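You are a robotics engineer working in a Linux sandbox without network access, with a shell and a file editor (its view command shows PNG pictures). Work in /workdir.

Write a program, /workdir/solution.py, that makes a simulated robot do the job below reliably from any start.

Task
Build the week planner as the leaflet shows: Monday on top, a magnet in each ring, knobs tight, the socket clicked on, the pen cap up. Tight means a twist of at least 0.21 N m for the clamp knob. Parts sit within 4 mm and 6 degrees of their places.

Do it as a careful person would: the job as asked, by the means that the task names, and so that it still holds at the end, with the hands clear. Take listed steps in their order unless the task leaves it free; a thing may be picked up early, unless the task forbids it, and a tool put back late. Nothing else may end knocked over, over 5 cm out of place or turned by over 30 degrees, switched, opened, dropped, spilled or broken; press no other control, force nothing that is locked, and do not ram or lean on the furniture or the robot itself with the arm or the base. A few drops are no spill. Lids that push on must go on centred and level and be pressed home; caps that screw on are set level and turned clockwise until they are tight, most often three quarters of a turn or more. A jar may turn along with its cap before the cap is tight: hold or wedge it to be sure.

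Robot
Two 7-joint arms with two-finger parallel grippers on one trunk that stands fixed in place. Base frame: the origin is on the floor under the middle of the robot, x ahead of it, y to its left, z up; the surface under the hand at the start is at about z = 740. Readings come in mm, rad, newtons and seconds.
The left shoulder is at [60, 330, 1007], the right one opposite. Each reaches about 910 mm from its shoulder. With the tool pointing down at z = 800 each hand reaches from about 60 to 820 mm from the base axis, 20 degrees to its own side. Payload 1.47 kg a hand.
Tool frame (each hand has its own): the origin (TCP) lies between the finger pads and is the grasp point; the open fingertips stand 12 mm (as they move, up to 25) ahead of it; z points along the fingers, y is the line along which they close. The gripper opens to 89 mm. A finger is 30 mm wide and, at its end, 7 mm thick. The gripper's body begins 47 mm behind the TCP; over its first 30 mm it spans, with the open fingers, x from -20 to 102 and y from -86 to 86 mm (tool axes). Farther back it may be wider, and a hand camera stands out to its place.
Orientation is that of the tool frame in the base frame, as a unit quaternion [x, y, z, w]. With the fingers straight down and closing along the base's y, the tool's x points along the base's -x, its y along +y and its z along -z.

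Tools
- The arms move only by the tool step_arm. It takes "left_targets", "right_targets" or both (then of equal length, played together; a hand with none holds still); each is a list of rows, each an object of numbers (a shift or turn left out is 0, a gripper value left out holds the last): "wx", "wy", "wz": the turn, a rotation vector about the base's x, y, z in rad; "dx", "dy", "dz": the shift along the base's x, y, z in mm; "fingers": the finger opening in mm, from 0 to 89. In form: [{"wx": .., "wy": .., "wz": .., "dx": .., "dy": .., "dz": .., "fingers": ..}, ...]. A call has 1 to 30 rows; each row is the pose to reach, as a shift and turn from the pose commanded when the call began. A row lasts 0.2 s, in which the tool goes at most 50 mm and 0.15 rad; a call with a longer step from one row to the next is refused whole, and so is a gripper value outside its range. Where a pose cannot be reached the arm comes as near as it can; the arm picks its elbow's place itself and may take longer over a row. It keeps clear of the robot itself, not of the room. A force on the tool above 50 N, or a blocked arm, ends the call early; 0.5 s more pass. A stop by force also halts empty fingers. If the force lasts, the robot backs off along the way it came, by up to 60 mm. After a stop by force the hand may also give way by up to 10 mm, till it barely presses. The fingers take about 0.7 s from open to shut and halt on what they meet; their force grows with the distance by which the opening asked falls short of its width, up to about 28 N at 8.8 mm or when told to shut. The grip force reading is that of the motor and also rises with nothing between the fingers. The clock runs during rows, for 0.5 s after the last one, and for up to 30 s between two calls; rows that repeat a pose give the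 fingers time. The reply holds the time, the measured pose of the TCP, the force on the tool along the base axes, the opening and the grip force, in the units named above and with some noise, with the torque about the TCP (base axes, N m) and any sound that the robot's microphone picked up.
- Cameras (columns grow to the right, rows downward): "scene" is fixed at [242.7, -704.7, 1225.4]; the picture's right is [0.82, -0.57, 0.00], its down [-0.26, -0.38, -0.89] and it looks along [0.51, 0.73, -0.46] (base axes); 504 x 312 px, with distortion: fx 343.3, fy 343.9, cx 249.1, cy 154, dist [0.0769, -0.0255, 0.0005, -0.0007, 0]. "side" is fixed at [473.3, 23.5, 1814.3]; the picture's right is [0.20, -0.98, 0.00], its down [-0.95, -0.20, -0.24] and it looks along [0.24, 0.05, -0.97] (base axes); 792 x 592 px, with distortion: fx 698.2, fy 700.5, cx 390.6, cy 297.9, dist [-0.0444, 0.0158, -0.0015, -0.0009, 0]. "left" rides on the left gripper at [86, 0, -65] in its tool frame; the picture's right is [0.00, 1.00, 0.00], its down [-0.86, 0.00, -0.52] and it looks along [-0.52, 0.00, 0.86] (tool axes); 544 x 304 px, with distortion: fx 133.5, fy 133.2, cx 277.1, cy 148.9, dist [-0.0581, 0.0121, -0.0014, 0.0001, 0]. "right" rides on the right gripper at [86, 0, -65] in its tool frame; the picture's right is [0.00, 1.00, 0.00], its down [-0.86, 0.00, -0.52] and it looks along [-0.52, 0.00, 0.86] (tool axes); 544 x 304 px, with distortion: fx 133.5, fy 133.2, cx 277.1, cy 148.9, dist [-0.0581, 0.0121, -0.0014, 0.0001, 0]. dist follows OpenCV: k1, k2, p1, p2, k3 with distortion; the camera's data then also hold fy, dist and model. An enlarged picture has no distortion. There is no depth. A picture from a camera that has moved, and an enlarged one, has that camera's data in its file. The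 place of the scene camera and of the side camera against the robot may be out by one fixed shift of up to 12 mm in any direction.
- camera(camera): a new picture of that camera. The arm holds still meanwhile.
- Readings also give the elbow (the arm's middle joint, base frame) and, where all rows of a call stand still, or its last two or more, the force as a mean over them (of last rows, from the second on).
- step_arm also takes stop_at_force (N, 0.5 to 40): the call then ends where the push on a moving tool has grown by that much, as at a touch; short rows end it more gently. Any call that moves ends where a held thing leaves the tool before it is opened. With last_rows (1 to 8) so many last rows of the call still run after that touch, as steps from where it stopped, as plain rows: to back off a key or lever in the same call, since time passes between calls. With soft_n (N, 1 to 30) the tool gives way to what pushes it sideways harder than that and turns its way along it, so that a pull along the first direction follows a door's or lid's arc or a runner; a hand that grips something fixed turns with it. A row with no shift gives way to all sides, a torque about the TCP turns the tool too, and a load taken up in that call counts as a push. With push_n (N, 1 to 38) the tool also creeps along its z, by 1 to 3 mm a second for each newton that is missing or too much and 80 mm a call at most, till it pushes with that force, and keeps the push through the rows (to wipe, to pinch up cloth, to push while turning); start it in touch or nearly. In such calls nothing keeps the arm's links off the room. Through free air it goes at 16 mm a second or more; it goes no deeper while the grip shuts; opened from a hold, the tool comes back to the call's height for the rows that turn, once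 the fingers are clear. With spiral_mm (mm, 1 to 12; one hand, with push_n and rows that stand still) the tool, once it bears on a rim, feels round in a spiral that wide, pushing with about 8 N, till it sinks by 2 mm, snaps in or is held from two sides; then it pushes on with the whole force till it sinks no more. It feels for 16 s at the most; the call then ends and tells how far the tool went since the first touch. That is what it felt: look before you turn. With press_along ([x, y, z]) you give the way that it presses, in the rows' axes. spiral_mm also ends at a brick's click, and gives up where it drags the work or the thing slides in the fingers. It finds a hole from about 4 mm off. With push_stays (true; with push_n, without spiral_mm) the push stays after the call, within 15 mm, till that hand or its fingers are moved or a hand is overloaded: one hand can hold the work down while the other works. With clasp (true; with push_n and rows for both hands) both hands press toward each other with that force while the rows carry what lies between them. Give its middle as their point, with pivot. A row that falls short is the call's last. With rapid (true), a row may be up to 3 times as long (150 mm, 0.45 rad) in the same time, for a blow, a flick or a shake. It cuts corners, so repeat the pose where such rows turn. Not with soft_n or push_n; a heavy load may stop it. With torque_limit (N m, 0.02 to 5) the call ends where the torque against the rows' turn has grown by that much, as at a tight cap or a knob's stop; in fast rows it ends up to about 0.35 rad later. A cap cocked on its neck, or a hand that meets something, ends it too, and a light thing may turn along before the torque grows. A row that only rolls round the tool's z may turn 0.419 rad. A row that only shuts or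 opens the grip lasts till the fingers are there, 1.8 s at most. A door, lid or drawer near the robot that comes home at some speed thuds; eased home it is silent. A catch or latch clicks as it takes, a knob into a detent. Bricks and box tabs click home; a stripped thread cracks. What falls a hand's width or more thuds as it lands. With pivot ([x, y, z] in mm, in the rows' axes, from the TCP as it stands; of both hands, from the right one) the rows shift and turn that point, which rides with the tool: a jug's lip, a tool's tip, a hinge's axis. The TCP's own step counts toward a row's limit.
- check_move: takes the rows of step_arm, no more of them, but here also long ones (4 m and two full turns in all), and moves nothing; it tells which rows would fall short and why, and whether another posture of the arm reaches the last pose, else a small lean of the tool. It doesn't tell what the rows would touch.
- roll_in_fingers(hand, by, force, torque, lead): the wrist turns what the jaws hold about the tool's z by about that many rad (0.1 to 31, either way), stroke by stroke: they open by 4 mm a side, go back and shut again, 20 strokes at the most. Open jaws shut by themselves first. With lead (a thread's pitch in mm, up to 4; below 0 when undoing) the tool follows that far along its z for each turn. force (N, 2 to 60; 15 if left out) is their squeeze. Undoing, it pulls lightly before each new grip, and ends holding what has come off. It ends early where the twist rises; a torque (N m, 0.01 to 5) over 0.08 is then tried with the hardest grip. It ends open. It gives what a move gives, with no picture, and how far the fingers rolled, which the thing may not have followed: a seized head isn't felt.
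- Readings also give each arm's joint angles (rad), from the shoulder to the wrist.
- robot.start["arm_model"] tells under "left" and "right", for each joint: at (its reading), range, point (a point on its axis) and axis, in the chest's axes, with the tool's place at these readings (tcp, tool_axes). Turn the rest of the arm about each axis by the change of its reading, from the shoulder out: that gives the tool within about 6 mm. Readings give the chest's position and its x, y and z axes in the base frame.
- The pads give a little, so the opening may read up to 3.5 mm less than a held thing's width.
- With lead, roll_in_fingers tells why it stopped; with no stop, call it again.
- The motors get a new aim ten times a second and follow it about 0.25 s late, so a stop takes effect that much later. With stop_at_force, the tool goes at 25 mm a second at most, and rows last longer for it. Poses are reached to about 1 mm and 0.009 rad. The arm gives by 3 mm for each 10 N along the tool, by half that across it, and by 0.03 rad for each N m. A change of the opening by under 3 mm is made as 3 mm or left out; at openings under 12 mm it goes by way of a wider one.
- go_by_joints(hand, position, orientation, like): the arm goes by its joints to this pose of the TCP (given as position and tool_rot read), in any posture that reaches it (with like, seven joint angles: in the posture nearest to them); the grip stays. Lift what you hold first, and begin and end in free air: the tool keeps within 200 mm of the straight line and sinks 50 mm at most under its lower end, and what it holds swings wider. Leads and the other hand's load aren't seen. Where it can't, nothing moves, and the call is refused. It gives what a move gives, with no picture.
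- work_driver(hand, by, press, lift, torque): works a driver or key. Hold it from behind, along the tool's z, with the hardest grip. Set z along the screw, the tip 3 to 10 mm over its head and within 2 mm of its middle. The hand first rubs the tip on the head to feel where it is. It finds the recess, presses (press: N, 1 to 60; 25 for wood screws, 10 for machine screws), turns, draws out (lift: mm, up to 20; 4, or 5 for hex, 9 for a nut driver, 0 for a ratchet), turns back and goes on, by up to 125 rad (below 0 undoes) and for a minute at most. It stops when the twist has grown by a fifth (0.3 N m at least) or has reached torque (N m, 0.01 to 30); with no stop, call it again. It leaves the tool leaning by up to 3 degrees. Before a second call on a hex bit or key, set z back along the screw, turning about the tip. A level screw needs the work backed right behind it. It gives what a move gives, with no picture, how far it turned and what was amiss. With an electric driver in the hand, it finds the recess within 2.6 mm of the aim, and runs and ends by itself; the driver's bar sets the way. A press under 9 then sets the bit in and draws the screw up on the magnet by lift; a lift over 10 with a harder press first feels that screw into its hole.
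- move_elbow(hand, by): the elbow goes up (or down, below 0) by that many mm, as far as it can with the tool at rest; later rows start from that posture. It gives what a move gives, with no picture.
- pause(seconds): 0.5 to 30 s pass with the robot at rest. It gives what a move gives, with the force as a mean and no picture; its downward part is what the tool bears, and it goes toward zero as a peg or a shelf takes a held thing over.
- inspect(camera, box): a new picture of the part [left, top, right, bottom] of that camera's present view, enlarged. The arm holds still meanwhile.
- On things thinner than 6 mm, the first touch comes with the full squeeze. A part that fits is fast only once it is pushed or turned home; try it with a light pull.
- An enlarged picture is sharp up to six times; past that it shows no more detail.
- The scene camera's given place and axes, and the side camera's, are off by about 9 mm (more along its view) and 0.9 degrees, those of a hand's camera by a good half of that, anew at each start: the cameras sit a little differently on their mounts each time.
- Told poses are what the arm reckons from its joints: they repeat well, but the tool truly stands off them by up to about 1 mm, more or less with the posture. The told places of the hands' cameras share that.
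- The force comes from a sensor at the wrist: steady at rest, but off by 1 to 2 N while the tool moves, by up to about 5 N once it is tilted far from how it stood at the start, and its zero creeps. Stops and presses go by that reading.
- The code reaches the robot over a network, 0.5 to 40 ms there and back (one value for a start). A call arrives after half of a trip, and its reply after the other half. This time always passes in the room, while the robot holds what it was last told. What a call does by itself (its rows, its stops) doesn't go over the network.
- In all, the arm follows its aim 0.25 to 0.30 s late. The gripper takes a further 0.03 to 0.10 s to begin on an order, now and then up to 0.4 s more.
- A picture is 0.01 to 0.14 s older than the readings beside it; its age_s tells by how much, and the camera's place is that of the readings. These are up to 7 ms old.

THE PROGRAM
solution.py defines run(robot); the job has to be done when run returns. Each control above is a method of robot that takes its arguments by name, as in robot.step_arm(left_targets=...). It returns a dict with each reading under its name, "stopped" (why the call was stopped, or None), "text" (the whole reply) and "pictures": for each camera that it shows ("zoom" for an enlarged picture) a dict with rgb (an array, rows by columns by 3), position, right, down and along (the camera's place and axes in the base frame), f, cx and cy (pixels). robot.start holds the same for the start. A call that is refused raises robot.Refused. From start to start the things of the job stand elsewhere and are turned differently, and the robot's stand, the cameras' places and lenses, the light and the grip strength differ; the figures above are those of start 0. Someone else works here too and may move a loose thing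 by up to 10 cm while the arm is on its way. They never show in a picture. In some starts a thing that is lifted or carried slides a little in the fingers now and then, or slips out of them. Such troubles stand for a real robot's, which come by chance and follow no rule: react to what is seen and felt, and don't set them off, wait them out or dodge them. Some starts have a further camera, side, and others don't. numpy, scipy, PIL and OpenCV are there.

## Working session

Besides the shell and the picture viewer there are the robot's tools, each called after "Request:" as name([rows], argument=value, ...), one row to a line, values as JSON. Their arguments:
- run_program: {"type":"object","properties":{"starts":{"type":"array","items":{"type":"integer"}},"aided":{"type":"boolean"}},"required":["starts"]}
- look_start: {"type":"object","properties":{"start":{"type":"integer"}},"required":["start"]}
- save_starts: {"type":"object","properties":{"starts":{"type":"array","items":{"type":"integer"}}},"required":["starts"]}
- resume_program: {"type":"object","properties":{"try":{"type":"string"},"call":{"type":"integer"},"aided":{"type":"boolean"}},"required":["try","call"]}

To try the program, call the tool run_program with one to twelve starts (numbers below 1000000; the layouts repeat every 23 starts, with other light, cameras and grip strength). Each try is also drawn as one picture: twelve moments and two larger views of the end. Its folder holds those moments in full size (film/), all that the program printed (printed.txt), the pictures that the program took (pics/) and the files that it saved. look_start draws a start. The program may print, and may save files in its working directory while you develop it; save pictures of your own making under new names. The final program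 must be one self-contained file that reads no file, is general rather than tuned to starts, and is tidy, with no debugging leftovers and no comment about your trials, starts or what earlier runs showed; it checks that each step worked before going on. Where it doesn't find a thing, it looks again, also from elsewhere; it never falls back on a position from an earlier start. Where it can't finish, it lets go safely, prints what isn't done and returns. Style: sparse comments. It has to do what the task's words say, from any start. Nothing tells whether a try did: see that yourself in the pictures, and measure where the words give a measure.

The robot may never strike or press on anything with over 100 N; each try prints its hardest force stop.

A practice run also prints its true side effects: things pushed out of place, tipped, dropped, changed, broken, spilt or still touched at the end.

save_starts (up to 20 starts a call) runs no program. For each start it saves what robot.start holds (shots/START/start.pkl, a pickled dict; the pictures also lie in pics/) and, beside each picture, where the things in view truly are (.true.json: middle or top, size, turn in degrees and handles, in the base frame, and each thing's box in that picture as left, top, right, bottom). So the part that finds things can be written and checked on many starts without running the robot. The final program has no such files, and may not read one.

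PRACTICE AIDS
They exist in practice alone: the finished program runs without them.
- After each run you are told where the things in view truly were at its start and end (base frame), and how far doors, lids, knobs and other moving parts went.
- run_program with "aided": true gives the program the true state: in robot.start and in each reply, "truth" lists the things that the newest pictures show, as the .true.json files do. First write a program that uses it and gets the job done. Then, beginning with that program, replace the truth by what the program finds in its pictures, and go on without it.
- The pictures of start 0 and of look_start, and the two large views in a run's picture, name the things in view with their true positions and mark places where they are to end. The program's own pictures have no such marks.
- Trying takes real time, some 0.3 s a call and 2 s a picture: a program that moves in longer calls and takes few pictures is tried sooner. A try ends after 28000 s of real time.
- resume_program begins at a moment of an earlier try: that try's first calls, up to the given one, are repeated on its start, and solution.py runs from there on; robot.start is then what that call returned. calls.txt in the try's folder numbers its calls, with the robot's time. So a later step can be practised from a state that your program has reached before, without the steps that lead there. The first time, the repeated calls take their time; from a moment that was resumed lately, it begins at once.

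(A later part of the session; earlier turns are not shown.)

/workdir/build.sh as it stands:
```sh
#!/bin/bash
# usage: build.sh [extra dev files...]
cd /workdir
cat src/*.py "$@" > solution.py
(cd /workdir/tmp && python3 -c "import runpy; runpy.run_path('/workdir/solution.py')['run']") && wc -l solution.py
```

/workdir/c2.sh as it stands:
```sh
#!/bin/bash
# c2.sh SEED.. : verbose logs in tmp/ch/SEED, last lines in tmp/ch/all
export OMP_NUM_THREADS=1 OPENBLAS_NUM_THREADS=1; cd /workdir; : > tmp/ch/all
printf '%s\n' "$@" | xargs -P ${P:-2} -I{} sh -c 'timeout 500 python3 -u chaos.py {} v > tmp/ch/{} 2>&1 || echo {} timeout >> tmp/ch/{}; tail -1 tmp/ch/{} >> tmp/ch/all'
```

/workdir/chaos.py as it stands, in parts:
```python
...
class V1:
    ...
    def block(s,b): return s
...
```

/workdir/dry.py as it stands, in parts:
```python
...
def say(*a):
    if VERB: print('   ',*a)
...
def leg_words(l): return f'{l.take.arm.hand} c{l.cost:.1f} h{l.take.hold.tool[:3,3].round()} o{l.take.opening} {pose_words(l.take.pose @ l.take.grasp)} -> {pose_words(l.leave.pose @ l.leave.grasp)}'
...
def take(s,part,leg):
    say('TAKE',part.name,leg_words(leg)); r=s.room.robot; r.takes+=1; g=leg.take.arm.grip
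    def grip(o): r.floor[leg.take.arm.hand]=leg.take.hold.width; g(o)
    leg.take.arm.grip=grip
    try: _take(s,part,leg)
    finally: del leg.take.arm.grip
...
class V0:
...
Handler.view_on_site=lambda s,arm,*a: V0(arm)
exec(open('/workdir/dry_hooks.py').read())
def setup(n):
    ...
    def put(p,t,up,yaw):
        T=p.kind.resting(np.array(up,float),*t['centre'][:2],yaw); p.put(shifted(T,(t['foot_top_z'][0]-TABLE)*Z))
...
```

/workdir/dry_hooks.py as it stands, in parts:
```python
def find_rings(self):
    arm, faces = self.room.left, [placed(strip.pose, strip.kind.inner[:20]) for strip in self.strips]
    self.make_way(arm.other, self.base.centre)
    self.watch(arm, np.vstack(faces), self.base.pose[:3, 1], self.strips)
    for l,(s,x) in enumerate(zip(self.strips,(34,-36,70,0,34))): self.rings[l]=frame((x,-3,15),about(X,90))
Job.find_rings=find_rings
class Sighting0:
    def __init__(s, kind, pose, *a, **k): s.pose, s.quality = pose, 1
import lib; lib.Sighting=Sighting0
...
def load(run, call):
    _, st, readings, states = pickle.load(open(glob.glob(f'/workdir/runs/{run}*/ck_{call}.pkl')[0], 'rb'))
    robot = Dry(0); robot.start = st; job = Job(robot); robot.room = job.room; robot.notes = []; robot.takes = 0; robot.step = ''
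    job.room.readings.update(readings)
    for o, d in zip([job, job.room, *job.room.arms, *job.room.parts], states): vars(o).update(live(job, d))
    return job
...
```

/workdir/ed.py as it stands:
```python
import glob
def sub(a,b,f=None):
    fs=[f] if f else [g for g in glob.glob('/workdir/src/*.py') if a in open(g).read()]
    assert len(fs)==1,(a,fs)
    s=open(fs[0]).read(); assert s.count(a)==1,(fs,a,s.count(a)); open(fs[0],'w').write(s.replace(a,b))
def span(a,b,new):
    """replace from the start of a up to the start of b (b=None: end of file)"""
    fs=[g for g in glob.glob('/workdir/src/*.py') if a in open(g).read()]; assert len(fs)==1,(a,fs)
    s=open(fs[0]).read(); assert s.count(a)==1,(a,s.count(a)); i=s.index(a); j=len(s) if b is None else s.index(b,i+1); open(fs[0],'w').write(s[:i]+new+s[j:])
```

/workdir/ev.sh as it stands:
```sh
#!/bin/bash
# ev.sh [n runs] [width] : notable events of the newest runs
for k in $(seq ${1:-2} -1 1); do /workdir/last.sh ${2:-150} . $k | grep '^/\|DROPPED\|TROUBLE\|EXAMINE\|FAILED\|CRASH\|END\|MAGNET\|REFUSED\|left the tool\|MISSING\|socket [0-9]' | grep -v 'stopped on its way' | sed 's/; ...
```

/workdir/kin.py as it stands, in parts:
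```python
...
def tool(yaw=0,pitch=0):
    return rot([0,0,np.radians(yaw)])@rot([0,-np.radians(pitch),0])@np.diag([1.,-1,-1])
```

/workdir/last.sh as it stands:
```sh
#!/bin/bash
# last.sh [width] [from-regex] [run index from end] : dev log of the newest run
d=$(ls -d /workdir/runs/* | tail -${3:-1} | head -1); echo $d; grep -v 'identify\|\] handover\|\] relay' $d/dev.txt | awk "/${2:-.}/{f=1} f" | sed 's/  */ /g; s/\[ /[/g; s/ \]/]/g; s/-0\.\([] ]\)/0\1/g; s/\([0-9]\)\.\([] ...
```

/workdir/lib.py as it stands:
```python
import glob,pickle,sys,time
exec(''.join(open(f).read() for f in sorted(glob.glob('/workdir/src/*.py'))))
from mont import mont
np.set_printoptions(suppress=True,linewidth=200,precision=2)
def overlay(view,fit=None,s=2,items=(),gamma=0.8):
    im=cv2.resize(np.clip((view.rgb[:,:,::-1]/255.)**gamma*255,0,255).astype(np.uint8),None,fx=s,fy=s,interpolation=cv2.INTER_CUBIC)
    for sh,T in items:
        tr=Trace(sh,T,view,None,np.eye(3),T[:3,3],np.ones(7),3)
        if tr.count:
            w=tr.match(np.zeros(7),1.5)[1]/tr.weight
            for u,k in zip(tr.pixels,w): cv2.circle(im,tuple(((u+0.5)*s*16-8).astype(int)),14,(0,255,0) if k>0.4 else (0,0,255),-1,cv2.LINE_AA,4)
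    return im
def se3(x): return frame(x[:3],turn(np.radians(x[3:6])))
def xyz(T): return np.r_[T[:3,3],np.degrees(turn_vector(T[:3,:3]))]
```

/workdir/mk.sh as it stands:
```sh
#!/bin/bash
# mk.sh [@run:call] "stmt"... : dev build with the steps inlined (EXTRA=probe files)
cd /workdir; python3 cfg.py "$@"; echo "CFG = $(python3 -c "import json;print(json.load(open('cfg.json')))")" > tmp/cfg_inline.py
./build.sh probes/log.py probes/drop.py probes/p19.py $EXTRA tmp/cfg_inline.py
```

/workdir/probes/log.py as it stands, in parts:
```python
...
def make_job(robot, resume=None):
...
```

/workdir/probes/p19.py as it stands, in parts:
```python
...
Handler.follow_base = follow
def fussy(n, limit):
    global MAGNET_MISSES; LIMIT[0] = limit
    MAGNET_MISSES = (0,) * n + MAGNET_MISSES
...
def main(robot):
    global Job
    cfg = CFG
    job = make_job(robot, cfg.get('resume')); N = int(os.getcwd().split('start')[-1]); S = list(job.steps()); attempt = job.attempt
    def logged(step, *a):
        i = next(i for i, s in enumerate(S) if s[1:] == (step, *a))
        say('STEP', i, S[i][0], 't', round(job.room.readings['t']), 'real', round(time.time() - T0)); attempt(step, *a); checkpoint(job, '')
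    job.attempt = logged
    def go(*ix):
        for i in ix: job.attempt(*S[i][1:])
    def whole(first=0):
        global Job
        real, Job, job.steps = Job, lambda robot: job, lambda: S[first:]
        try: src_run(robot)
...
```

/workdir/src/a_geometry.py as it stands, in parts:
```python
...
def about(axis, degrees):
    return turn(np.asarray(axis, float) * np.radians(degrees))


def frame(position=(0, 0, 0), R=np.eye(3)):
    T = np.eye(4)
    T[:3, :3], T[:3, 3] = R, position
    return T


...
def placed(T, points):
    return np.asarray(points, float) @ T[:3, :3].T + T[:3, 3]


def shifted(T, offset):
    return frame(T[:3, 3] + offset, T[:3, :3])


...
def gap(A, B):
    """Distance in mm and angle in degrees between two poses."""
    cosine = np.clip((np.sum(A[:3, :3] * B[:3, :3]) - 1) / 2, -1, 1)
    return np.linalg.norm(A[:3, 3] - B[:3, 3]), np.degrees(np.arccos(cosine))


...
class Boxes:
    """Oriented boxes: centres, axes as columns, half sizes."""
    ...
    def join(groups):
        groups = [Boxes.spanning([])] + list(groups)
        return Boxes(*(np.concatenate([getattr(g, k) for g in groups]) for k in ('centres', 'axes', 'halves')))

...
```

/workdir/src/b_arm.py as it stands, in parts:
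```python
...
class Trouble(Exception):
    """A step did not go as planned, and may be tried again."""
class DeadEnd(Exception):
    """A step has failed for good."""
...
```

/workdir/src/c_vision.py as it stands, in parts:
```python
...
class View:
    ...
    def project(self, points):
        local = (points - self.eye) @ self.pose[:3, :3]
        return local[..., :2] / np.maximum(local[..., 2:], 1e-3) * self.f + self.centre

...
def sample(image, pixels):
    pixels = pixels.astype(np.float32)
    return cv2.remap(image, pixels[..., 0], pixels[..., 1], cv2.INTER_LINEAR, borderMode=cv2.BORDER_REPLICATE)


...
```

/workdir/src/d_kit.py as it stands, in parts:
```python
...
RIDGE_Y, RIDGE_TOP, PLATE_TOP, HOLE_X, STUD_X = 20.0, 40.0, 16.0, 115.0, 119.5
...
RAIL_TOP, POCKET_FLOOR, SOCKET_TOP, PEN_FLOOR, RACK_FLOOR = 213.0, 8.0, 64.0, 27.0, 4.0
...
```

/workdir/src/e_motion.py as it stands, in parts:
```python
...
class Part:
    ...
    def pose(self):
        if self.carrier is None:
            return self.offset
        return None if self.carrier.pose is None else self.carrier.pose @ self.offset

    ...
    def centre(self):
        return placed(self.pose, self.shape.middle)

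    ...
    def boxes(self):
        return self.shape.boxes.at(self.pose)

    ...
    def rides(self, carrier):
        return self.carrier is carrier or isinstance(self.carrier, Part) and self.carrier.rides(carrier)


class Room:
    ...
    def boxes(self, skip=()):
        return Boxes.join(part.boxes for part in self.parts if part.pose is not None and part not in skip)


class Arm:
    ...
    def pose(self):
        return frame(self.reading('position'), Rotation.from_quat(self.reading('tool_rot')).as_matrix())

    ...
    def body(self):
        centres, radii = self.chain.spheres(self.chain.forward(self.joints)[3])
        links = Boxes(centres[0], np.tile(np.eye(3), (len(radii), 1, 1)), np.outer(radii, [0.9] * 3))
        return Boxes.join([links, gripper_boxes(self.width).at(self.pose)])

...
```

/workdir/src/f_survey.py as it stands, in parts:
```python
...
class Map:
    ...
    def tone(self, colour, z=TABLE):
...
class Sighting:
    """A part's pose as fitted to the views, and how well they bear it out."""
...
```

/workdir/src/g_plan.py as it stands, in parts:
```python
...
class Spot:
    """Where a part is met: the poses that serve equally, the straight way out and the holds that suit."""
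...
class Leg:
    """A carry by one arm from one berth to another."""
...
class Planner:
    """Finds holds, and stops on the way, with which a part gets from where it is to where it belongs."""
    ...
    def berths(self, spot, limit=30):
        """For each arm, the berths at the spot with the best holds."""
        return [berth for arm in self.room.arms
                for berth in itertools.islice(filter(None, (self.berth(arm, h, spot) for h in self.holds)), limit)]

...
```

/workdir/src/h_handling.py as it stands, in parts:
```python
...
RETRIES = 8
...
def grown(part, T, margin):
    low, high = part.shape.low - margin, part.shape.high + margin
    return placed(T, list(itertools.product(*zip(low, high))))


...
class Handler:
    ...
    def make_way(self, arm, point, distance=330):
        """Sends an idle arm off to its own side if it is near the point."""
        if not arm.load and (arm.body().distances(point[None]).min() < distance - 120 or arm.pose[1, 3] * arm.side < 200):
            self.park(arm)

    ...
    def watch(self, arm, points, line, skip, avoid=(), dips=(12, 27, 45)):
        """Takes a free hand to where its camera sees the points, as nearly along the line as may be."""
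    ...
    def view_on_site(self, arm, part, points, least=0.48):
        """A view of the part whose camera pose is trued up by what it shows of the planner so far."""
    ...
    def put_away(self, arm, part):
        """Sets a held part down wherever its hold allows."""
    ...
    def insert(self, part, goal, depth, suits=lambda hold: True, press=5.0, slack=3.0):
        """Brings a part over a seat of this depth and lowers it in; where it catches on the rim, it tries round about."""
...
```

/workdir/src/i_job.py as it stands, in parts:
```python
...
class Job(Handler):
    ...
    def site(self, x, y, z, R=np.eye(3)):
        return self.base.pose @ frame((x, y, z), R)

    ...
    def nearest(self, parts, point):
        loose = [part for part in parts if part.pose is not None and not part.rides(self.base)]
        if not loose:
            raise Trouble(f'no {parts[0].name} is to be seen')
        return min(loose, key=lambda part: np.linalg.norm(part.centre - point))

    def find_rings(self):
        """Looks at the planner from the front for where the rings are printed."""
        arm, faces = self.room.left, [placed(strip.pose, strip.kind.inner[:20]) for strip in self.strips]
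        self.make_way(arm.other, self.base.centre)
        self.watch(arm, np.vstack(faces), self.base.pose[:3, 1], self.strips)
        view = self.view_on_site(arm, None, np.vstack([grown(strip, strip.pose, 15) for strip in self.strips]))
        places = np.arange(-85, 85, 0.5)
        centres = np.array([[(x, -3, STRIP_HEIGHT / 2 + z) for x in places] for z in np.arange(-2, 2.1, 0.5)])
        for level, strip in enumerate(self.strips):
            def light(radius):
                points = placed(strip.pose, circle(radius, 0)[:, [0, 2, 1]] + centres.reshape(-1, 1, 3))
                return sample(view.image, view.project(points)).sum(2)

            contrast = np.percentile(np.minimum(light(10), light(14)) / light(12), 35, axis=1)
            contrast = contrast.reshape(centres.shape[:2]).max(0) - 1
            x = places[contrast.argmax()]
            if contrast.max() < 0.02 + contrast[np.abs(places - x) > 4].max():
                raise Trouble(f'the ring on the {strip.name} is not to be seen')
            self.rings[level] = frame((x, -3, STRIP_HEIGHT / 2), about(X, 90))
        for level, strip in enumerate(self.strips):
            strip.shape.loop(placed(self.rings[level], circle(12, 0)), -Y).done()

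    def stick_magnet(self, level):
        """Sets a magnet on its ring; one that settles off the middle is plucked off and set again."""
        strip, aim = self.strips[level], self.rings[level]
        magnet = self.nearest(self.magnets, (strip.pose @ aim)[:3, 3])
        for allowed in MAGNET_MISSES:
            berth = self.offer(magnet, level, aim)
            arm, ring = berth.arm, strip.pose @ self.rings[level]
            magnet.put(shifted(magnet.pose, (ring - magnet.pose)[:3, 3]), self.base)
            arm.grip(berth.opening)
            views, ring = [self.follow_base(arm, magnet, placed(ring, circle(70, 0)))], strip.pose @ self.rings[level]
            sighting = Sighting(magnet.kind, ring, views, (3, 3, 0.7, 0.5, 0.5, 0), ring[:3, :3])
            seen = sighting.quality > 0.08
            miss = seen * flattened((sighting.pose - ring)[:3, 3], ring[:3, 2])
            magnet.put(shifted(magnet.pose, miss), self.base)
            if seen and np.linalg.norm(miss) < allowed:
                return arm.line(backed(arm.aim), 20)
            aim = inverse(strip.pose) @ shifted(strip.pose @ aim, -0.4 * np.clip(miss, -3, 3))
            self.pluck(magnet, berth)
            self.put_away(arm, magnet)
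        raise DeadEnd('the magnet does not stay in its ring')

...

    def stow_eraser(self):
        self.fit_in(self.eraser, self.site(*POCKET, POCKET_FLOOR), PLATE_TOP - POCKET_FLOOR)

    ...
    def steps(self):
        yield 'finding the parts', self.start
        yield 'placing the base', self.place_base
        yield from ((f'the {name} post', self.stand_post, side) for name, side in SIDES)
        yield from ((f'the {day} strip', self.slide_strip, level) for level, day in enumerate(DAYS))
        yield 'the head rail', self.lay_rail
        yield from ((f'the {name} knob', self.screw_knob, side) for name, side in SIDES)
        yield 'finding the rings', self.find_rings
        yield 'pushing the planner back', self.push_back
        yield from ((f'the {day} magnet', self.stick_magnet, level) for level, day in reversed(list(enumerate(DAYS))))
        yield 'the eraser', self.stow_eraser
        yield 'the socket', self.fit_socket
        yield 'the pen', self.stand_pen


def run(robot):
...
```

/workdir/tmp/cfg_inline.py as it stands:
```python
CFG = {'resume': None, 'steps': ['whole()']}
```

View /workdir/tmp/m.png

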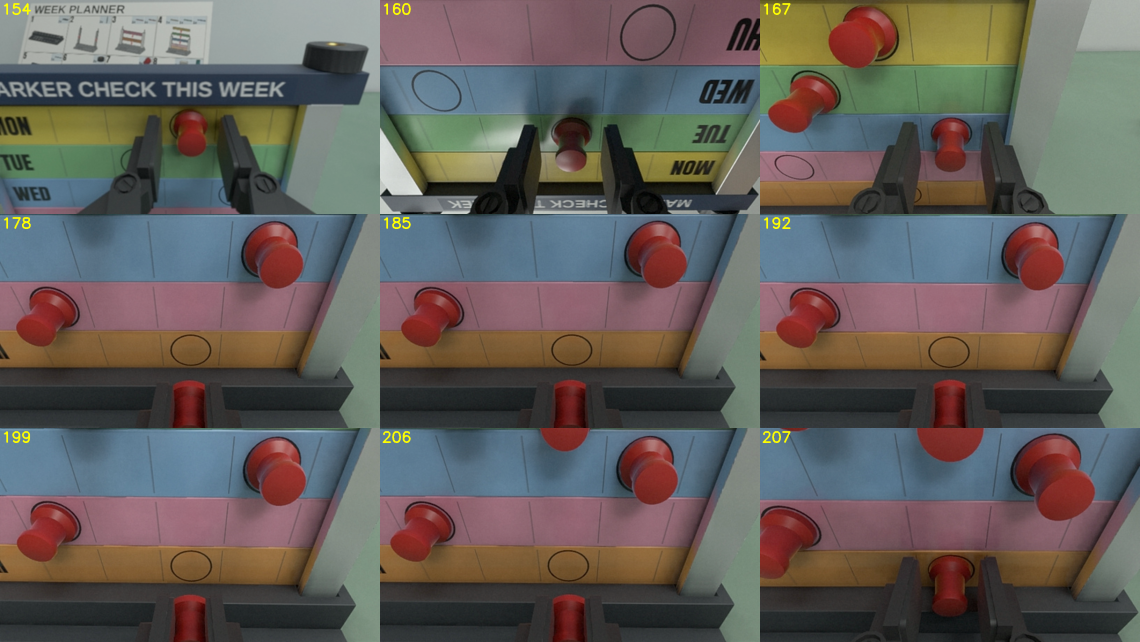

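```bash
cd /workdir && python3 - <<'E'
from ed import *
span("    def find_rings(self):","        places = np.arange(-85, 85, 0.5)",'''    def front_view(self):
        arm, face = self.room.left, self.strips + self.magnets
        self.make_way(arm.other, self.base.centre)
        points = np.vstack([placed(strip.pose, strip.kind.inner[:20]) for strip in self.strips])
        self.watch(arm, points, self.base.pose[:3, 1], face)
        view = self.view_on_site(arm, None, np.vstack([grown(strip, strip.pose, 15) for strip in self.strips]))
        return view.block(Boxes.join([arm.body(), self.room.boxes(face)]))

    def find_rings(self):
        """Looks for where the rings are printed on the strips."""
        view = self.front_view()
''')
sub("""        strip, aim = self.strips[level], self.rings[level]
        magnet = self.nearest(""","""        if any(magnet.pose is None for magnet in self.magnets):
            self.gather_strays()
        strip, aim = self.strips[level], self.rings[level]
        magnet = self.nearest(""")
sub("""    def stow_eraser(self):""",'''    def check_magnets(self):
        """A jolt can shift magnets that were set before; they are set again till each ring shows one."""
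        for _ in range(RETRIES):
            empty = self.gather_strays()
            if not empty:
                return
            self.stick_magnet(max(empty))
        raise DeadEnd('the magnets do not stay in their rings')

    def gather_strays(self):
        """Finds the magnets that cling to the planner and takes off those outside the rings; gives the empty rings."""
        view, kind, R = self.front_view(), self.magnets[0].kind, self.base.pose[:3, :3] @ about(X, 90)
        face = itertools.product(range(-100, 101, 2), [RIDGE_Y - 3], np.arange(RIDGE_TOP + 8, RAIL_TOP - 26, 2))
        feet, empty, strays = placed(self.base.pose, list(face)), set(self.rings), []
        redness = sample(view.tone(kind.colour), view.project(feet[:, None] + kind.inner @ R.T)).mean(1)
        for magnet in [magnet for magnet in self.magnets if magnet.pose is None or magnet.rides(self.base)]:
            sighting = Sighting(kind, frame(feet[redness.argmax()], R), [view], (2, 2, 0.5, 0.5, 0.5, 0), R)
            if sighting.quality < 0.2:
                magnet.put(None)
                continue
            magnet.put(sighting.pose, self.base)
            redness[np.linalg.norm(feet - magnet.pose[:3, 3], axis=1) < 18] = 0
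            rings = {level for level in empty if gap(self.strips[level].pose @ self.rings[level], magnet.pose)[0] < 3.8}
            empty, strays = empty - rings, strays + [magnet] * (not rings)
        for magnet in strays:
            spot = Spot([magnet.pose @ spin for spin in kind.spins], 30 * R[:, 2], lambda hold: hold.tool[2, 2] < -0.8)
            berth = min(Planner(self.room, magnet).berths(spot, 3), key=lambda berth: berth.cost, default=None)
            if berth is None:
                raise Trouble('a magnet clings where no hand can get at it')
            self.take(magnet, Leg(berth, berth))
            self.put_away(berth.arm, magnet)
        return empty

    def stow_eraser(self):''')
sub("""        yield 'the eraser', self.stow_eraser
""","""        yield 'checking the magnets', self.check_magnets
        yield 'the eraser', self.stow_eraser
""")
sub("""        yield 'the pen', self.stand_pen
""","""        yield 'the pen', self.stand_pen
        yield 'a last look at the magnets', self.check_magnets
""")
s=open('probes/p19.py').read()
s=s.replace("def fussy(",'''def stray(job, level, dx, dz):
    real = job.stick_magnet
    def stick(l):
        if l != level or DONE.get(l): return real(l)
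        ring = job.rings[l]; job.rings[l] = shifted(ring, np.array([dx, 0, dz]))
        try: real(l); DONE[l] = 1
        finally: job.rings[l] = ring
    Job.stick_magnet = lambda self, l: stick(l)
DONE, _gather = {}, Job.gather_strays
def gather(self):
    before = {m: m.pose for m in self.magnets}; r = _gather(self); out = []
    for m in self.magnets:
        if m.rides(self.base):
            l = min(self.rings, key=lambda l: abs(self.strips[l].centre[2] - m.centre[2])); out.append(f'{l}:{(m.pose - self.strips[l].pose @ self.rings[l])[:3, 3].round(1)}')
    say('  MAGNETS empty', r, *out); return r
Job.gather_strays = gather
def fussy(''',1)
s=s.replace("    job = make_job(robot, cfg.get('resume')); N = int(os.getcwd().split('start')[-1]); S =","    job = make_job(robot, cfg.get('resume')); N = int(os.getcwd().split('start')[-1])\n    for line in [l for l in cfg['steps'] if 'stray(' in l]: exec(line, dict(globals(), job=job, N=N)); cfg['steps'].remove(line)\n    S =")
open('probes/p19.py','w').write(s)
open('dry_hooks.py','a').write('''
def find_rings(self):
    self.front_view()
    for l,x in enumerate((34,-36,70,0,34)): self.rings[l]=frame((x,-3,15),about(X,90))
Job.find_rings=find_rings; V0.block=lambda s,b: s
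real_gather=Job.gather_strays
Job.gather_strays=lambda s: s.front_view() and set()
''')
E
tail -5 probes/p19.py | cut -c1-200; timeout 300 ./c2.sh 44 45;  ./sq < tmp/ch/all | cut -c1-300
cat > tmp/q1.py <<'E'
import sys; sys.path.insert(0,'/workdir')
from dry import *
import lib
for x,z in ((34,136),(34,100),(10,160),(70,90),(-36,55),(60,52)):
    job=load('073_start2010',1282); m=max(job.magnets,key=lambda m:m.centre[2]); R=job.base.pose[:3,:3]@about(X,90); m.put(job.site(x,17,z,about(X,90)),job.base)
    spot = Spot([m.pose @ spin for spin in m.kind.spins], 30 * R[:, 2], lambda hold: hold.tool[2, 2] < -0.8)
    b=min(Planner(job.room, m).berths(spot, 3), key=lambda berth: berth.cost, default=None)
    print(x,z,b and leg_words(Leg(b,b)))
    if b: job.front_view(); job.take(m,Leg(b,b)); job.put_away(b.arm,m)
E
python3 tmp/q1.py | ./sq
```

```text
                job.recover()
        job.stand_clear(); say('END t', round(job.room.readings['t']), 'real', round(time.time() - T0))
    for line in cfg['steps']:
        try: exec(line, dict(globals(), job=job, N=N, go=go, whole=whole, tolerant=tolerant, once=once))
        except Exception: crash()
44 OK 695 70s
45 OK 684 71s
34 136 right c2.3 h[0 0 33] o36 [706 0 876] z[1 -0.05 0] x[0 1 0] -> [706 0 876] z[1 -0.05 0] x[0 1 0]
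34 100 right c2.5 h[0 0 33] o29 [705 0 840] z[1 -0.05 0] x[0 1 -0.3] -> [705 0 840] z[1 -0.05 0] x[0 1 -0.3]
10 160 right c4.8 h[11 0 43] o36 [697 17 908] z[1 -0.05 0] x[0 0.7 -0.7] -> [697 17 908] z[1 -0.05 0] x[0 0.7 -0.7]
70 90 right c2.4 h[0 0 33] o36 [704 -35 830] z[1 -0.05 0] x[0 0 1] -> [704 -35 830] z[1 -0.05 0] x[0 0 1]
-36 55 left c4.1 h[9 0 35] o36 [707 70 804] z[0.86 -0.04 -0.5] x[0.5 0 0.9] -> [707 70 804] z[0.86 -0.04 -0.5] x[0.5 0 0.9]
60 52 left c6.8 h[-16 0 39] o21 [698 -37 804] z[0.97 0.14 -0.18] x[0.2 -0.7 0.7] -> [698 -37 804] z[0.97 0.14 -0.18] x[0.2 -0.7 0.7]
```

```bash
cd /workdir && ./mk.sh "N in (2020,2022,2000) and stray(job, *{2020:(4,0,-39),2022:(2,-2,-6),2000:(1,40,3)}[N])" "whole()"; free -m; nproc
```

```text
2601 solution.py
               total        used        free      shared  buff/cache   available
Mem:            3984         399        3312          13         517        3585
Swap:              0           0           0
2
```

Request:
run_program(starts=[2020,2022,2000,2003,1,8], aided=true)

```text
start 2020: the program ran to its end; ended at 3396 s after 2840 calls; force stops 0; side effects: none; picture: runs/074_start2020/film.png
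truly, at the start (base frame, mm): planner base middle [769.0, 75.0, 760.0], turned -70.0 degrees; grooved post middle [619.0, -118.0, 751.0], turned -100.0 degrees; grooved post middle [769.0, -221.0, 751.0], turned -87.0 degrees; head rail middle [638.0, -270.0, 750.0], turned 0.0 degrees; day strip middle [716.0, 355.0, 759.0], turned -90.0 degrees; pin magnet middle [569.0, 194.0, 751.0], turned -73.0 degrees; day strip middle [543.0, 331.0, 755.0], turned -71.0 degrees; pin magnet middle [616.0, 75.0, 751.0], turned -125.0 degrees; day strip middle [775.0, 384.0, 755.0], turned -85.0 degrees; pin magnet middle [630.0, 11.0, 751.0], turned -96.0 degrees; day strip middle [626.0, 363.0, 759.0], turned -92.0 degrees; pin magnet middle [634.0, -40.0, 751.0], turned -63.0 degrees; day strip middle [658.0, 365.0, 759.0], turned -90.0 degrees; pin magnet middle [572.0, 65.0, 751.0], turned -110.0 degrees; planner pen middle [825.0, 320.0, 751.0], turned -180.0 degrees; mini eraser middle [900.0, -327.0, 753.0], turned -38.0 degrees
truly, at the end (base frame, mm): planner base middle [723.0, 63.0, 760.0], turned -94.0 degrees; grooved post middle [735.0, -53.0, 857.0], turned 86.0 degrees; grooved post middle [751.0, 176.0, 857.0], turned -95.0 degrees; head rail middle [743.0, 62.0, 944.0], turned 86.0 degrees; day strip middle [743.0, 62.0, 795.0], turned -94.0 degrees; pin magnet middle [726.0, 29.0, 797.0], turned 86.0 degrees; day strip middle [743.0, 62.0, 825.0], turned -94.0 degrees; pin magnet middle [731.0, 100.0, 827.0], turned -94.0 degrees; day strip middle [743.0, 63.0, 855.0], turned -94.0 degrees; pin magnet middle [728.0, 64.0, 886.0], turned -94.0 degrees; day strip middle [743.0, 63.0, 885.0], turned -94.0 degrees; pin magnet middle [727.0, 27.0, 913.0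], turned 86.0 degrees; day strip middle [743.0, 60.0, 915.0], turned -94.0 degrees; pin magnet middle [724.0, -7.0, 857.0], turned -94.0 degrees; planner pen middle [825.0, 320.0, 751.0], turned -180.0 degrees; mini eraser middle [603.0, -139.0, 753.0], turned 0.0 degrees
Stopped, as the right hand has nowhere to watch from. Not done: the eraser, the socket, the pen, a last look at the magnets.

start 2022: the program ran to its end; ended at 2008 s after 1380 calls; force stops 0; side effects: none; picture: runs/074_start2022/film.png
truly, at the start (base frame, mm): planner base middle [748.0, 59.0, 760.0], turned -62.0 degrees; grooved post middle [760.0, -147.0, 751.0], turned -90.0 degrees; grooved post middle [779.0, -231.0, 751.0], turned -90.0 degrees; head rail middle [685.0, -270.0, 750.0], turned 0.0 degrees; day strip middle [717.0, 360.0, 759.0], turned -90.0 degrees; pin magnet middle [569.0, 153.0, 751.0], turned -118.0 degrees; day strip middle [558.0, 360.0, 755.0], turned -110.0 degrees; pin magnet middle [512.0, 32.0, 751.0], turned -96.0 degrees; day strip middle [776.0, 340.0, 755.0], turned -93.0 degrees; pin magnet middle [565.0, 86.0, 751.0], turned -72.0 degrees; day strip middle [628.0, 355.0, 759.0], turned -90.0 degrees; pin magnet middle [609.0, -132.0, 751.0], turned -73.0 degrees; day strip middle [681.0, 381.0, 759.0], turned -90.0 degrees; pin magnet middle [592.0, -8.0, 751.0], turned -114.0 degrees; planner pen middle [825.0, 320.0, 751.0], turned -180.0 degrees; mini eraser middle [805.0, -338.0, 753.0], turned -7.0 degrees
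truly, at the end (base frame, mm): planner base middle [723.0, 36.0, 760.0], turned -90.0 degrees; grooved post middle [744.0, -79.0, 856.0], turned 90.0 degrees; grooved post middle [743.0, 151.0, 856.0], turned -91.0 degrees; head rail middle [743.0, 36.0, 944.0], turned 90.0 degrees; day strip middle [744.0, 38.0, 795.0], turned -90.0 degrees; pin magnet middle [729.0, -34.0, 856.0], turned -90.0 degrees; day strip middle [744.0, 36.0, 825.0], turned -90.0 degrees; pin magnet middle [729.0, 37.0, 886.0], turned 91.0 degrees; day strip middle [744.0, 36.0, 855.0], turned -90.0 degrees; pin magnet middle [729.0, 73.0, 826.0], turned -90.0 degrees; day strip middle [743.0, 36.0, 885.0], turned -90.0 degrees; pin magnet middle [729.0, 1.0, 915.0], turned -90.0 degrees; day strip middle [743.0, 37.0, 915.0], turned -90.0 degrees; pin magnet middle [729.0, 1.0, 797.0], turned 90.0 degrees; planner pen middle [688.0, -75.0, 835.0], turned -62.0 degrees; mini eraser middle [693.0, 96.0, 761.0], turned 90.0 degrees
The week planner is built.

start 2000: the program ran to its end; ended at 392 s after 316 calls; force stops 0; side effects: none; picture: runs/074_start2000/film.png
truly, at the start (base frame, mm): planner base middle [706.0, 70.0, 760.0], turned -102.0 degrees; grooved post middle [679.0, -136.0, 751.0], turned -105.0 degrees; grooved post middle [692.0, -221.0, 751.0], turned -96.0 degrees; head rail middle [691.0, -274.0, 750.0], turned 0.0 degrees; day strip middle [716.0, 355.0, 759.0], turned -90.0 degrees; pin magnet middle [551.0, 146.0, 751.0], turned -102.0 degrees; day strip middle [535.0, 348.0, 755.0], turned -102.0 degrees; pin magnet middle [515.0, 76.0, 751.0], turned -105.0 degrees; day strip middle [783.0, 361.0, 755.0], turned -82.0 degrees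; pin magnet middle [578.0, 81.0, 751.0], turned -101.0 degrees; day strip middle [608.0, 356.0, 759.0], turned -90.0 degrees; pin magnet middle [573.0, -13.0, 751.0], turned -98.0 degrees; day strip middle [662.0, 356.0, 759.0], turned -87.0 degrees; pin magnet middle [530.0, -80.0, 751.0], turned -106.0 degrees; planner pen middle [825.0, 320.0, 751.0], turned -180.0 degrees; mini eraser middle [845.0, -336.0, 753.0], turned -7.0 degrees
truly, at the end (base frame, mm): planner base middle [759.0, 94.0, 760.0], turned -97.0 degrees; grooved post middle [679.0, -136.0, 751.0], turned -105.0 degrees; grooved post middle [692.0, -221.0, 751.0], turned -96.0 degrees; head rail middle [691.0, -274.0, 750.0], turned 0.0 degrees; day strip middle [716.0, 355.0, 759.0], turned -90.0 degrees; pin magnet middle [563.0, 260.0, 752.0], turned -72.0 degrees; day strip middle [535.0, 348.0, 755.0], turned -102.0 degrees; pin magnet middle [515.0, 76.0, 751.0], turned -105.0 degrees; day strip middle [783.0, 361.0, 755.0], turned -82.0 degrees; pin magnet middle [743.0, -340.0, 752.0], turned -131.0 degrees; day strip middle [608.0, 356.0, 759.0], turned -90.0 degrees; pin magnet middle [523.0, -139.0, 752.0], turned -69.0 degrees; day strip middle [662.0, 356.0, 759.0], turned -87.0 degrees; pin magnet middle [530.0, -80.0, 751.0], turned -106.0 degrees; planner pen middle [825.0, 320.0, 751.0], turned -180.0 degrees; mini eraser middle [845.0, -336.0, 753.0], turned -7.0 degrees
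Stopped, as the base is out of reach. Not done: placing the base, the right post, the left post, the Friday strip, the Thursday strip, the Wednesday strip, the Tuesday strip, the Monday strip, the head rail, the right knob, the left knob, finding the rings, pushing the planner back, the Monday magnet, the Tuesday magnet, the Wednesday magnet, the Thursday magnet, the Friday magnet, checking the magnets, the eraser, the socket, the pen, a last look at the magnets.

start 2003: the program ran to its end; ended at 2415 s after 1830 calls; force stops 0; side effects: none; picture: runs/074_start2003/film.png
truly, at the start (base frame, mm): planner base middle [751.0, 15.0, 760.0], turned -97.0 degrees; grooved post middle [712.0, -163.0, 751.0], turned -94.0 degrees; grooved post middle [682.0, -213.0, 751.0], turned -92.0 degrees; head rail middle [696.0, -277.0, 750.0], turned 0.0 degrees; day strip middle [717.0, 368.0, 759.0], turned -90.0 degrees; pin magnet middle [630.0, 192.0, 751.0], turned -118.0 degrees; day strip middle [551.0, 309.0, 755.0], turned -90.0 degrees; pin magnet middle [526.0, 140.0, 751.0], turned -86.0 degrees; day strip middle [775.0, 346.0, 755.0], turned -91.0 degrees; pin magnet middle [570.0, 105.0, 751.0], turned -118.0 degrees; day strip middle [644.0, 355.0, 759.0], turned -90.0 degrees; pin magnet middle [619.0, -29.0, 751.0], turned -99.0 degrees; day strip middle [667.0, 373.0, 759.0], turned -90.0 degrees; pin magnet middle [648.0, 44.0, 751.0], turned -84.0 degrees; planner pen middle [825.0, 320.0, 751.0], turned -180.0 degrees; mini eraser middle [788.0, -344.0, 753.0], turned -16.0 degrees
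truly, at the end (base frame, mm): planner base middle [720.0, 18.0, 760.0], turned -92.0 degrees; grooved post middle [735.0, -98.0, 856.0], turned 87.0 degrees; grooved post middle [745.0, 132.0, 856.0], turned -93.0 degrees; head rail middle [739.0, 17.0, 944.0], turned 87.0 degrees; day strip middle [740.0, 17.0, 795.0], turned -92.0 degrees; pin magnet middle [723.0, -18.0, 914.0], turned -92.0 degrees; day strip middle [740.0, 16.0, 825.0], turned -92.0 degrees; pin magnet middle [725.0, 18.0, 884.0], turned -92.0 degrees; day strip middle [740.0, 17.0, 855.0], turned -92.0 degrees; pin magnet middle [724.0, -17.0, 797.0], turned 88.0 degrees; day strip middle [740.0, 16.0, 885.0], turned -92.0 degrees; pin magnet middle [727.0, 55.0, 825.0], turned -96.0 degrees; day strip middle [739.0, 17.0, 915.0], turned -92.0 degrees; pin magnet middle [722.0, -53.0, 855.0], turned -93.0 degrees; planner pen middle [680.0, -92.0, 836.0], turned -63.0 degrees; mini eraser middle [692.0, 79.0, 761.0], turned 88.0 degrees
The week planner is built.

start 1: the program ran to its end; ended at 687 s after 517 calls; force stops 0; side effects: none; picture: runs/074_start1/film.png
truly, at the start (base frame, mm): planner base middle [703.0, 21.0, 760.0], turned -62.0 degrees; grooved post middle [691.0, -155.0, 751.0], turned -90.0 degrees; grooved post middle [689.0, -228.0, 751.0], turned -89.0 degrees; head rail middle [645.0, -279.0, 750.0], turned 3.0 degrees; day strip middle [775.0, 368.0, 755.0], turned -89.0 degrees; pin magnet middle [528.0, 147.0, 751.0], turned -100.0 degrees; day strip middle [576.0, 314.0, 755.0], turned -66.0 degrees; pin magnet middle [524.0, 100.0, 751.0], turned -114.0 degrees; day strip middle [752.0, 355.0, 759.0], turned -90.0 degrees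; pin magnet middle [536.0, 33.0, 751.0], turned -92.0 degrees; day strip middle [644.0, 355.0, 759.0], turned -90.0 degrees; pin magnet middle [542.0, -5.0, 751.0], turned -91.0 degrees; day strip middle [680.0, 355.0, 759.0], turned -90.0 degrees; pin magnet middle [521.0, -87.0, 751.0], turned -92.0 degrees; planner pen middle [825.0, 320.0, 751.0], turned -180.0 degrees; mini eraser middle [886.0, -358.0, 753.0], turned -17.0 degrees
truly, at the end (base frame, mm): planner base middle [632.0, 19.0, 760.0], turned -90.0 degrees; grooved post middle [652.0, -96.0, 856.0], turned 90.0 degrees; grooved post middle [652.0, 134.0, 856.0], turned -90.0 degrees; head rail middle [645.0, -279.0, 750.0], turned 3.0 degrees; day strip middle [797.0, 368.0, 745.0], turned -91.0 degrees; pin magnet middle [528.0, 147.0, 751.0], turned -100.0 degrees; day strip middle [576.0, 314.0, 755.0], turned -66.0 degrees; pin magnet middle [524.0, 100.0, 751.0], turned -114.0 degrees; day strip middle [783.0, 361.0, 749.0], turned -92.0 degrees; pin magnet middle [536.0, 33.0, 751.0], turned -92.0 degrees; day strip middle [644.0, 355.0, 759.0], turned -90.0 degrees; pin magnet middle [542.0, -5.0, 751.0], turned -91.0 degrees; day strip middle [680.0, 355.0, 759.0], turned -90.0 degrees; pin magnet middle [521.0, -87.0, 751.0], turned -92.0 degrees; planner pen middle [825.0, 320.0, 751.0], turned -180.0 degrees; mini eraser middle [886.0, -358.0, 753.0], turned -17.0 degrees
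Stopped, as the Friday strip is not between the fingers. Not done: the Friday strip, the Thursday strip, the Wednesday strip, the Tuesday strip, the Monday strip, the head rail, the right knob, the left knob, finding the rings, pushing the planner back, the Monday magnet, the Tuesday magnet, the Wednesday magnet, the Thursday magnet, the Friday magnet, checking the magnets, the eraser, the socket, the pen, a last look at the magnets.

start 8: the program ran to its end; ended at 2244 s after 1616 calls; force stops 0; side effects: none; picture: runs/074_start8/film.png
truly, at the start (base frame, mm): planner base middle [712.0, 63.0, 760.0], turned -103.0 degrees; grooved post middle [620.0, -153.0, 751.0], turned -86.0 degrees; grooved post middle [701.0, -216.0, 751.0], turned -86.0 degrees; head rail middle [674.0, -272.0, 750.0], turned 0.0 degrees; day strip middle [716.0, 355.0, 759.0], turned -90.0 degrees; pin magnet middle [596.0, 131.0, 751.0], turned -82.0 degrees; day strip middle [556.0, 355.0, 755.0], turned -92.0 degrees; pin magnet middle [543.0, 140.0, 751.0], turned -94.0 degrees; day strip middle [859.0, 355.0, 755.0], turned -90.0 degrees; pin magnet middle [555.0, 70.0, 751.0], turned -84.0 degrees; day strip middle [520.0, 284.0, 755.0], turned -90.0 degrees; pin magnet middle [535.0, 16.0, 751.0], turned -63.0 degrees; day strip middle [642.0, 356.0, 759.0], turned -74.0 degrees; pin magnet middle [538.0, -41.0, 751.0], turned -76.0 degrees; planner pen middle [825.0, 320.0, 751.0], turned -180.0 degrees; mini eraser middle [867.0, -357.0, 753.0], turned 23.0 degrees
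truly, at the end (base frame, mm): planner base middle [721.0, 27.0, 760.0], turned -93.0 degrees; grooved post middle [736.0, -88.0, 856.0], turned 87.0 degrees; grooved post middle [746.0, 141.0, 856.0], turned -93.0 degrees; head rail middle [741.0, 26.0, 944.0], turned 87.0 degrees; day strip middle [740.0, 26.0, 795.0], turned -92.0 degrees; pin magnet middle [723.0, -45.0, 856.0], turned 87.0 degrees; day strip middle [741.0, 27.0, 825.0], turned -92.0 degrees; pin magnet middle [725.0, -7.0, 796.0], turned 88.0 degrees; day strip middle [741.0, 27.0, 855.0], turned -92.0 degrees; pin magnet middle [728.0, 66.0, 825.0], turned -92.0 degrees; day strip middle [741.0, 26.0, 885.0], turned -92.0 degrees; pin magnet middle [726.0, 29.0, 885.0], turned -93.0 degrees; day strip middle [740.0, 25.0, 915.0], turned -92.0 degrees; pin magnet middle [724.0, -10.0, 916.0], turned -94.0 degrees; planner pen middle [680.0, -84.0, 836.0], turned -62.0 degrees; mini eraser middle [694.0, 88.0, 761.0], turned 88.0 degrees
The week planner is built.
```

```bash
cd /workdir; ./ev.sh 6 400 | ./sq | grep -v 'row 3 (left hand)\|socket 1\|MAGNET [0-9]' | sed 's/ \[[0-9, ]*\] true/ true/' | cut -c1-170 | awk '{k=$0; sub(/^\[[0-9]*\] /,"",k); if (c[k]++<2) print}' | head -80
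```

```text
/workdir/runs/074_start1
[212] TROUBLE the Wednesday strip has slipped out
[240] EXAMINE Friday strip True [802 369 754] up [0 -0.65 -0.76] moved [28 139] q [0.53] true[-4.6 -1.4 -8.7] y-91 t84 mm 0.30 15s
[252] EXAMINE Wednesday strip True [783 361 747] up [0 -0.99 0.16] moved [3 9] q [0.71] true[-0.5 0.2 1.5] y-92 t84 mm 0.00 19s
[257] TROUBLE the Friday strip is not where it was
[285] EXAMINE Friday strip True [802 375 761] up [0.02 -0.45 -0.89] moved [14 27] q [0.48] true[-4.9 -7.3 -15.8] y-91 t84 mm 0.30 16s
[296] TROUBLE the Friday strip is not between the fingers
[321] EXAMINE Friday strip True [803 374 758] up [-0.02 0.45 -0.89] moved [12 179] q [0.48] true[-6.1 -6.2 -13] y-91 t84 mm 0.30 14s
[331] TROUBLE the Friday strip is not between the fingers
[357] EXAMINE Friday strip True [802 375 760] up [0.03 -0.45 -0.89] moved [13 180] q [0.47] true[-5.4 -6.6 -14.9] y-91 t84 mm 0.30 16s
[394] EXAMINE Friday strip True [804 363 755] up [0 0 -1] moved [6 180] q [0.46] true[-6.5 5.4 -10.1] y-91 t84 mm 0.30 15s
[431] EXAMINE Friday strip True [803 375 758] up [0.02 -0.45 -0.89] moved [12 179] q [0.48] true[-6 -6.9 -12.8] y-91 t84 mm 0.30 16s
[467] EXAMINE Friday strip True [802 375 759] up [0.01 0.45 0.89] moved [25 153] q [0.47] true[-5.4 -6.7 -14.5] y-91 t84 mm 0.30 15s
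[504] EXAMINE Friday strip True [803 363 755] up [0 0 -1] moved [6 180] q [0.47] true[-6.3 5.3 -10.1] y-91 t84 mm 0.30 17s
[517] END t 687 real 538
/workdir/runs/074_start2000
[99] TROUBLE the base is not where it was
[124] EXAMINE base True [759 94 761] up [0 0 1] moved [1 0] q [0.61] true[-0.1 0 -0.4] y-97 t0 mm 0.30 12s
[124] TROUBLE the base is out of reach
[151] EXAMINE base True [758 94 761] up [0 -0.01 1] moved [1 0] q [0.6] true[0.7 -0.1 -0.7] y-97 t0 mm 0.30 12s
[151] TROUBLE the base is out of reach
[178] EXAMINE base True [759 94 761] up [0 -0.01 1] moved [1 0] q [0.63] true[-0.2 -0.1 -0.3] y-97 t0 mm 0.30 11s
[204] EXAMINE base True [759 94 761] up [0 -0.01 1] moved [1 0] q [0.61] true[0.3 0.3 -0.4] y-97 t0 mm 0.30 12s
[231] EXAMINE base True [759 94 761] up [0 -0.01 1] moved [1 0] q [0.63] true[0 0.1 -0.3] y-97 t0 mm 0.30 10s
[259] EXAMINE base True [759 94 761] up [0 -0.01 1] moved [1 1] q [0.59] true[0.3 -0.2 -0.9] y-97 t0 mm 0.30 12s
[285] EXAMINE base True [759 94 761] up [0 -0.01 1] moved [1 0] q [0.63] true[-0.1 0.1 -0.7] y-97 t0 mm 0.30 11s
[311] EXAMINE base True [759 94 761] up [0 -0.01 1] moved [1 0] q [0.61] true[0.4 -0.2 -0.8] y-97 t0 mm 0.30 12s
[316] END t 392 real 316
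/workdir/runs/074_start2003
[437] TROUBLE something is in the way of the Tuesday strip
[465] EXAMINE Tuesday strip True [645 355 759] up [0 0.01 1] moved [1 0] q [0.67] true[-0.9 0.2 0.2] y-90 t0 mm 0.20 16s
[473] ~ stopped in row 2 (left hand): the held thing left the tool
[473] TROUBLE something is in the way of the Tuesday strip
[503] EXAMINE Tuesday strip True [644 354 759] up [0 0.01 1] moved [1 0] q [0.66] true[-0.5 -0.3 0.4] y-90 t0 mm 0.17 16s
[537] EXAMINE Tuesday strip True [645 355 759] up [0 0.01 1] moved [1 0] q [0.66] true[0.3 0.1 0.2] y-90 t0 mm 0.10 16s
[573] EXAMINE Tuesday strip True [645 355 759] up [0 0.01 1] moved [1 0] q [0.67] true[0 -0.2 -0.1] y-90 t0 mm 0.11 17s
[609] EXAMINE Tuesday strip True [645 356 759] up [0 0.01 1] moved [1 1] q [0.67] true[0.5 0.4 -0.4] y-90 t0 mm 0.12 17s
[646] EXAMINE Tuesday strip True [644 356 759] up [0 0.01 1] moved [1 1] q [0.67] true[0.6 -0.8 -0.4] y-90 t0 mm 0.21 16s
[683] EXAMINE Tuesday strip True [645 355 758] up [0 0.01 1] moved [1 0] q [0.65] true[-0.2 0.5 0.7] y-90 t0 mm 0.12 17s
[1618] MAGNETS empty set() 1:[0 0.4 0.4] 0:[0 0.3 1] 2:[0 0 -1.3] 3:[0 -0.8 -1.8] 4:[0 -0.9 -1.7]
[1824] MAGNETS empty set() 1:[0 0.3 0.6] 0:[0 0.5 1.1] 2:[0.1 0.1 -1.5] 3:[0 -0.6 -2] 4:[0 -0.9 -1.7]
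[1830] END t 2415 real 2343
/workdir/runs/074_start2020
[591] ~ stopped in row 3 (right hand): the held thing left the tool
[591] TROUBLE the head rail has slipped out
[620] EXAMINE head rail True [638 -261 750] up [0 0 1] moved [2 0] q [0.56] true[-0.3 0 -0.2] y-9 t0 mm 0.00 17s
[898] ~ stopped in row 1 (right hand): the held thing left the tool
[898] TROUBLE the magnet has slipped out
[921] EXAMINE magnet True [644 -219 751] up [0 0 1] moved [2 82] q [0.53] true[-0.3 -0.1 0.7] y67 t0 mm 0.30 11s
[1550] MAGNETS empty {4} 1:[0 0.3 1.1] 0:[0 -0.2 1.4] 2:[0.1 0.7 1.6] 3:[0 0.5 0.3]
[2170] TROUBLE the magnet has fallen off
[2196] EXAMINE magnet True [674 45 766] up [-0.01 0 1] moved [2 0] q [0.57] true[-0.6 1.2 1.9] y49 t0 mm 0.30 9s
[2203] MAGNETS empty {4} 1:[0 0.5 1.2] 0:[0.1 0.2 1.1] 2:[0.1 0.8 1.6] 3:[0 0.7 0.5]
[2265] MAGNETS empty set() 1:[0 0.7 1.3] 0:[0 0.4 1.2] 2:[0.1 0.9 1.7] 3:[0 0.9 0.7] 4:[-0.1 -0.7 -2.2]
[2326] TROUBLE the right hand has nowhere to watch from
[2362] EXAMINE eraser True [602 -140 753] up [0 -0.01 1] moved [2 1] q [0.66] true[0.6 0.8 0.3] y0 t0 mm 0.00 11s
[2384] TROUBLE the right hand has nowhere to watch from
[2427] EXAMINE eraser True [602 -139 753] up [-0.01 -0.01 1] moved [1 180] q [0.69] true[0.1 0.4 0] y0 t0 mm 0.00 10s
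[2492] EXAMINE eraser True [602 -141 753] up [0 -0.01 1] moved [2 0] q [0.62] true[-0.5 0.9 0.3] y0 t0 mm 0.00 11s
[2551] EXAMINE eraser True [602 -141 753] up [0 0.01 1] moved [1 179] q [0.66] true[0.1 0.9 0.1] y0 t0 mm 0.00 10s
[2615] EXAMINE eraser True [603 -140 753] up [-0.01 -0.01 1] moved [1 1] q [0.66] true[0 1.4 0] y0 t0 mm 0.00 11s
[2675] EXAMINE eraser True [602 -141 753] up [-0.01 -0.01 1] moved [1 1] q [0.66] true[-0.5 1 0.1] y0 t0 mm 0.00 11s
[2740] EXAMINE eraser True [603 -139 753] up [0.01 0.01 1] moved [1 1] q [0.66] true[0 1 0] y0 t0 mm 0.00 10s
[2802] EXAMINE eraser True [602 -142 753] up [0 0 1] moved [1 180] q [0.63] true[-0.3 1.6 0.3] y0 t0 mm 0.00 11s
[2840] END t 3396 real 3192
/workdir/runs/074_start2022
[659] TROUBLE the knob is not between the fingers
[683] EXAMINE knob True [636 -400 748] up [0 0 1] moved [13 180] q [0.51] [106, 107, 108] mm 0.30 12s
[842] TROUBLE the magnet is not where it was
[868] EXAMINE magnet True [631 30 753] up [0 0 1] moved [1 135] q [0.6] true[-0.4 0.4 -0.7] y-91 t0 mm 0.30 11s
[1056] MAGNETS empty {2} 1:[0 -0.5 0.6] 0:[0 0.4 1] 3:[-0.1 -0.2 0.4] 4:[0 0.5 -0.5]
[1140] MAGNETS empty set() 1:[0 -0.4 0.5] 0:[0 0.2 0.8] 2:[0 -0.1 0.9] 3:[0 -1 0.1] 4:[0 0.3 -0.5]
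[1294] TROUBLE the pen is not between the fingers
[1320] EXAMINE pen True [825 319 750] up [0.5 0.87 0] moved [1 60] q [0.57] true[-1.5 1 0.8] y-180 t90 mm 0.00 13s
[1374] MAGNETS empty set() 1:[0 -0.4 0.6] 0:[0 0.3 0.9] 2:[0 0 0.9] 3:[-0.1 -0.5 0.3] 4:[0 0.2 -0.6]
[1380] END t 2008 real 1938
/workdir/runs/074_start8
[103] TROUBLE the post lies another way round
[138] EXAMINE post True [620 -153 752] up [-0.01 -1 0] moved [188 180] q [0.47] true[0 0.1 -0.8] y-86 t90 mm 0.16 27s
[219] TROUBLE the post is not where it was
```

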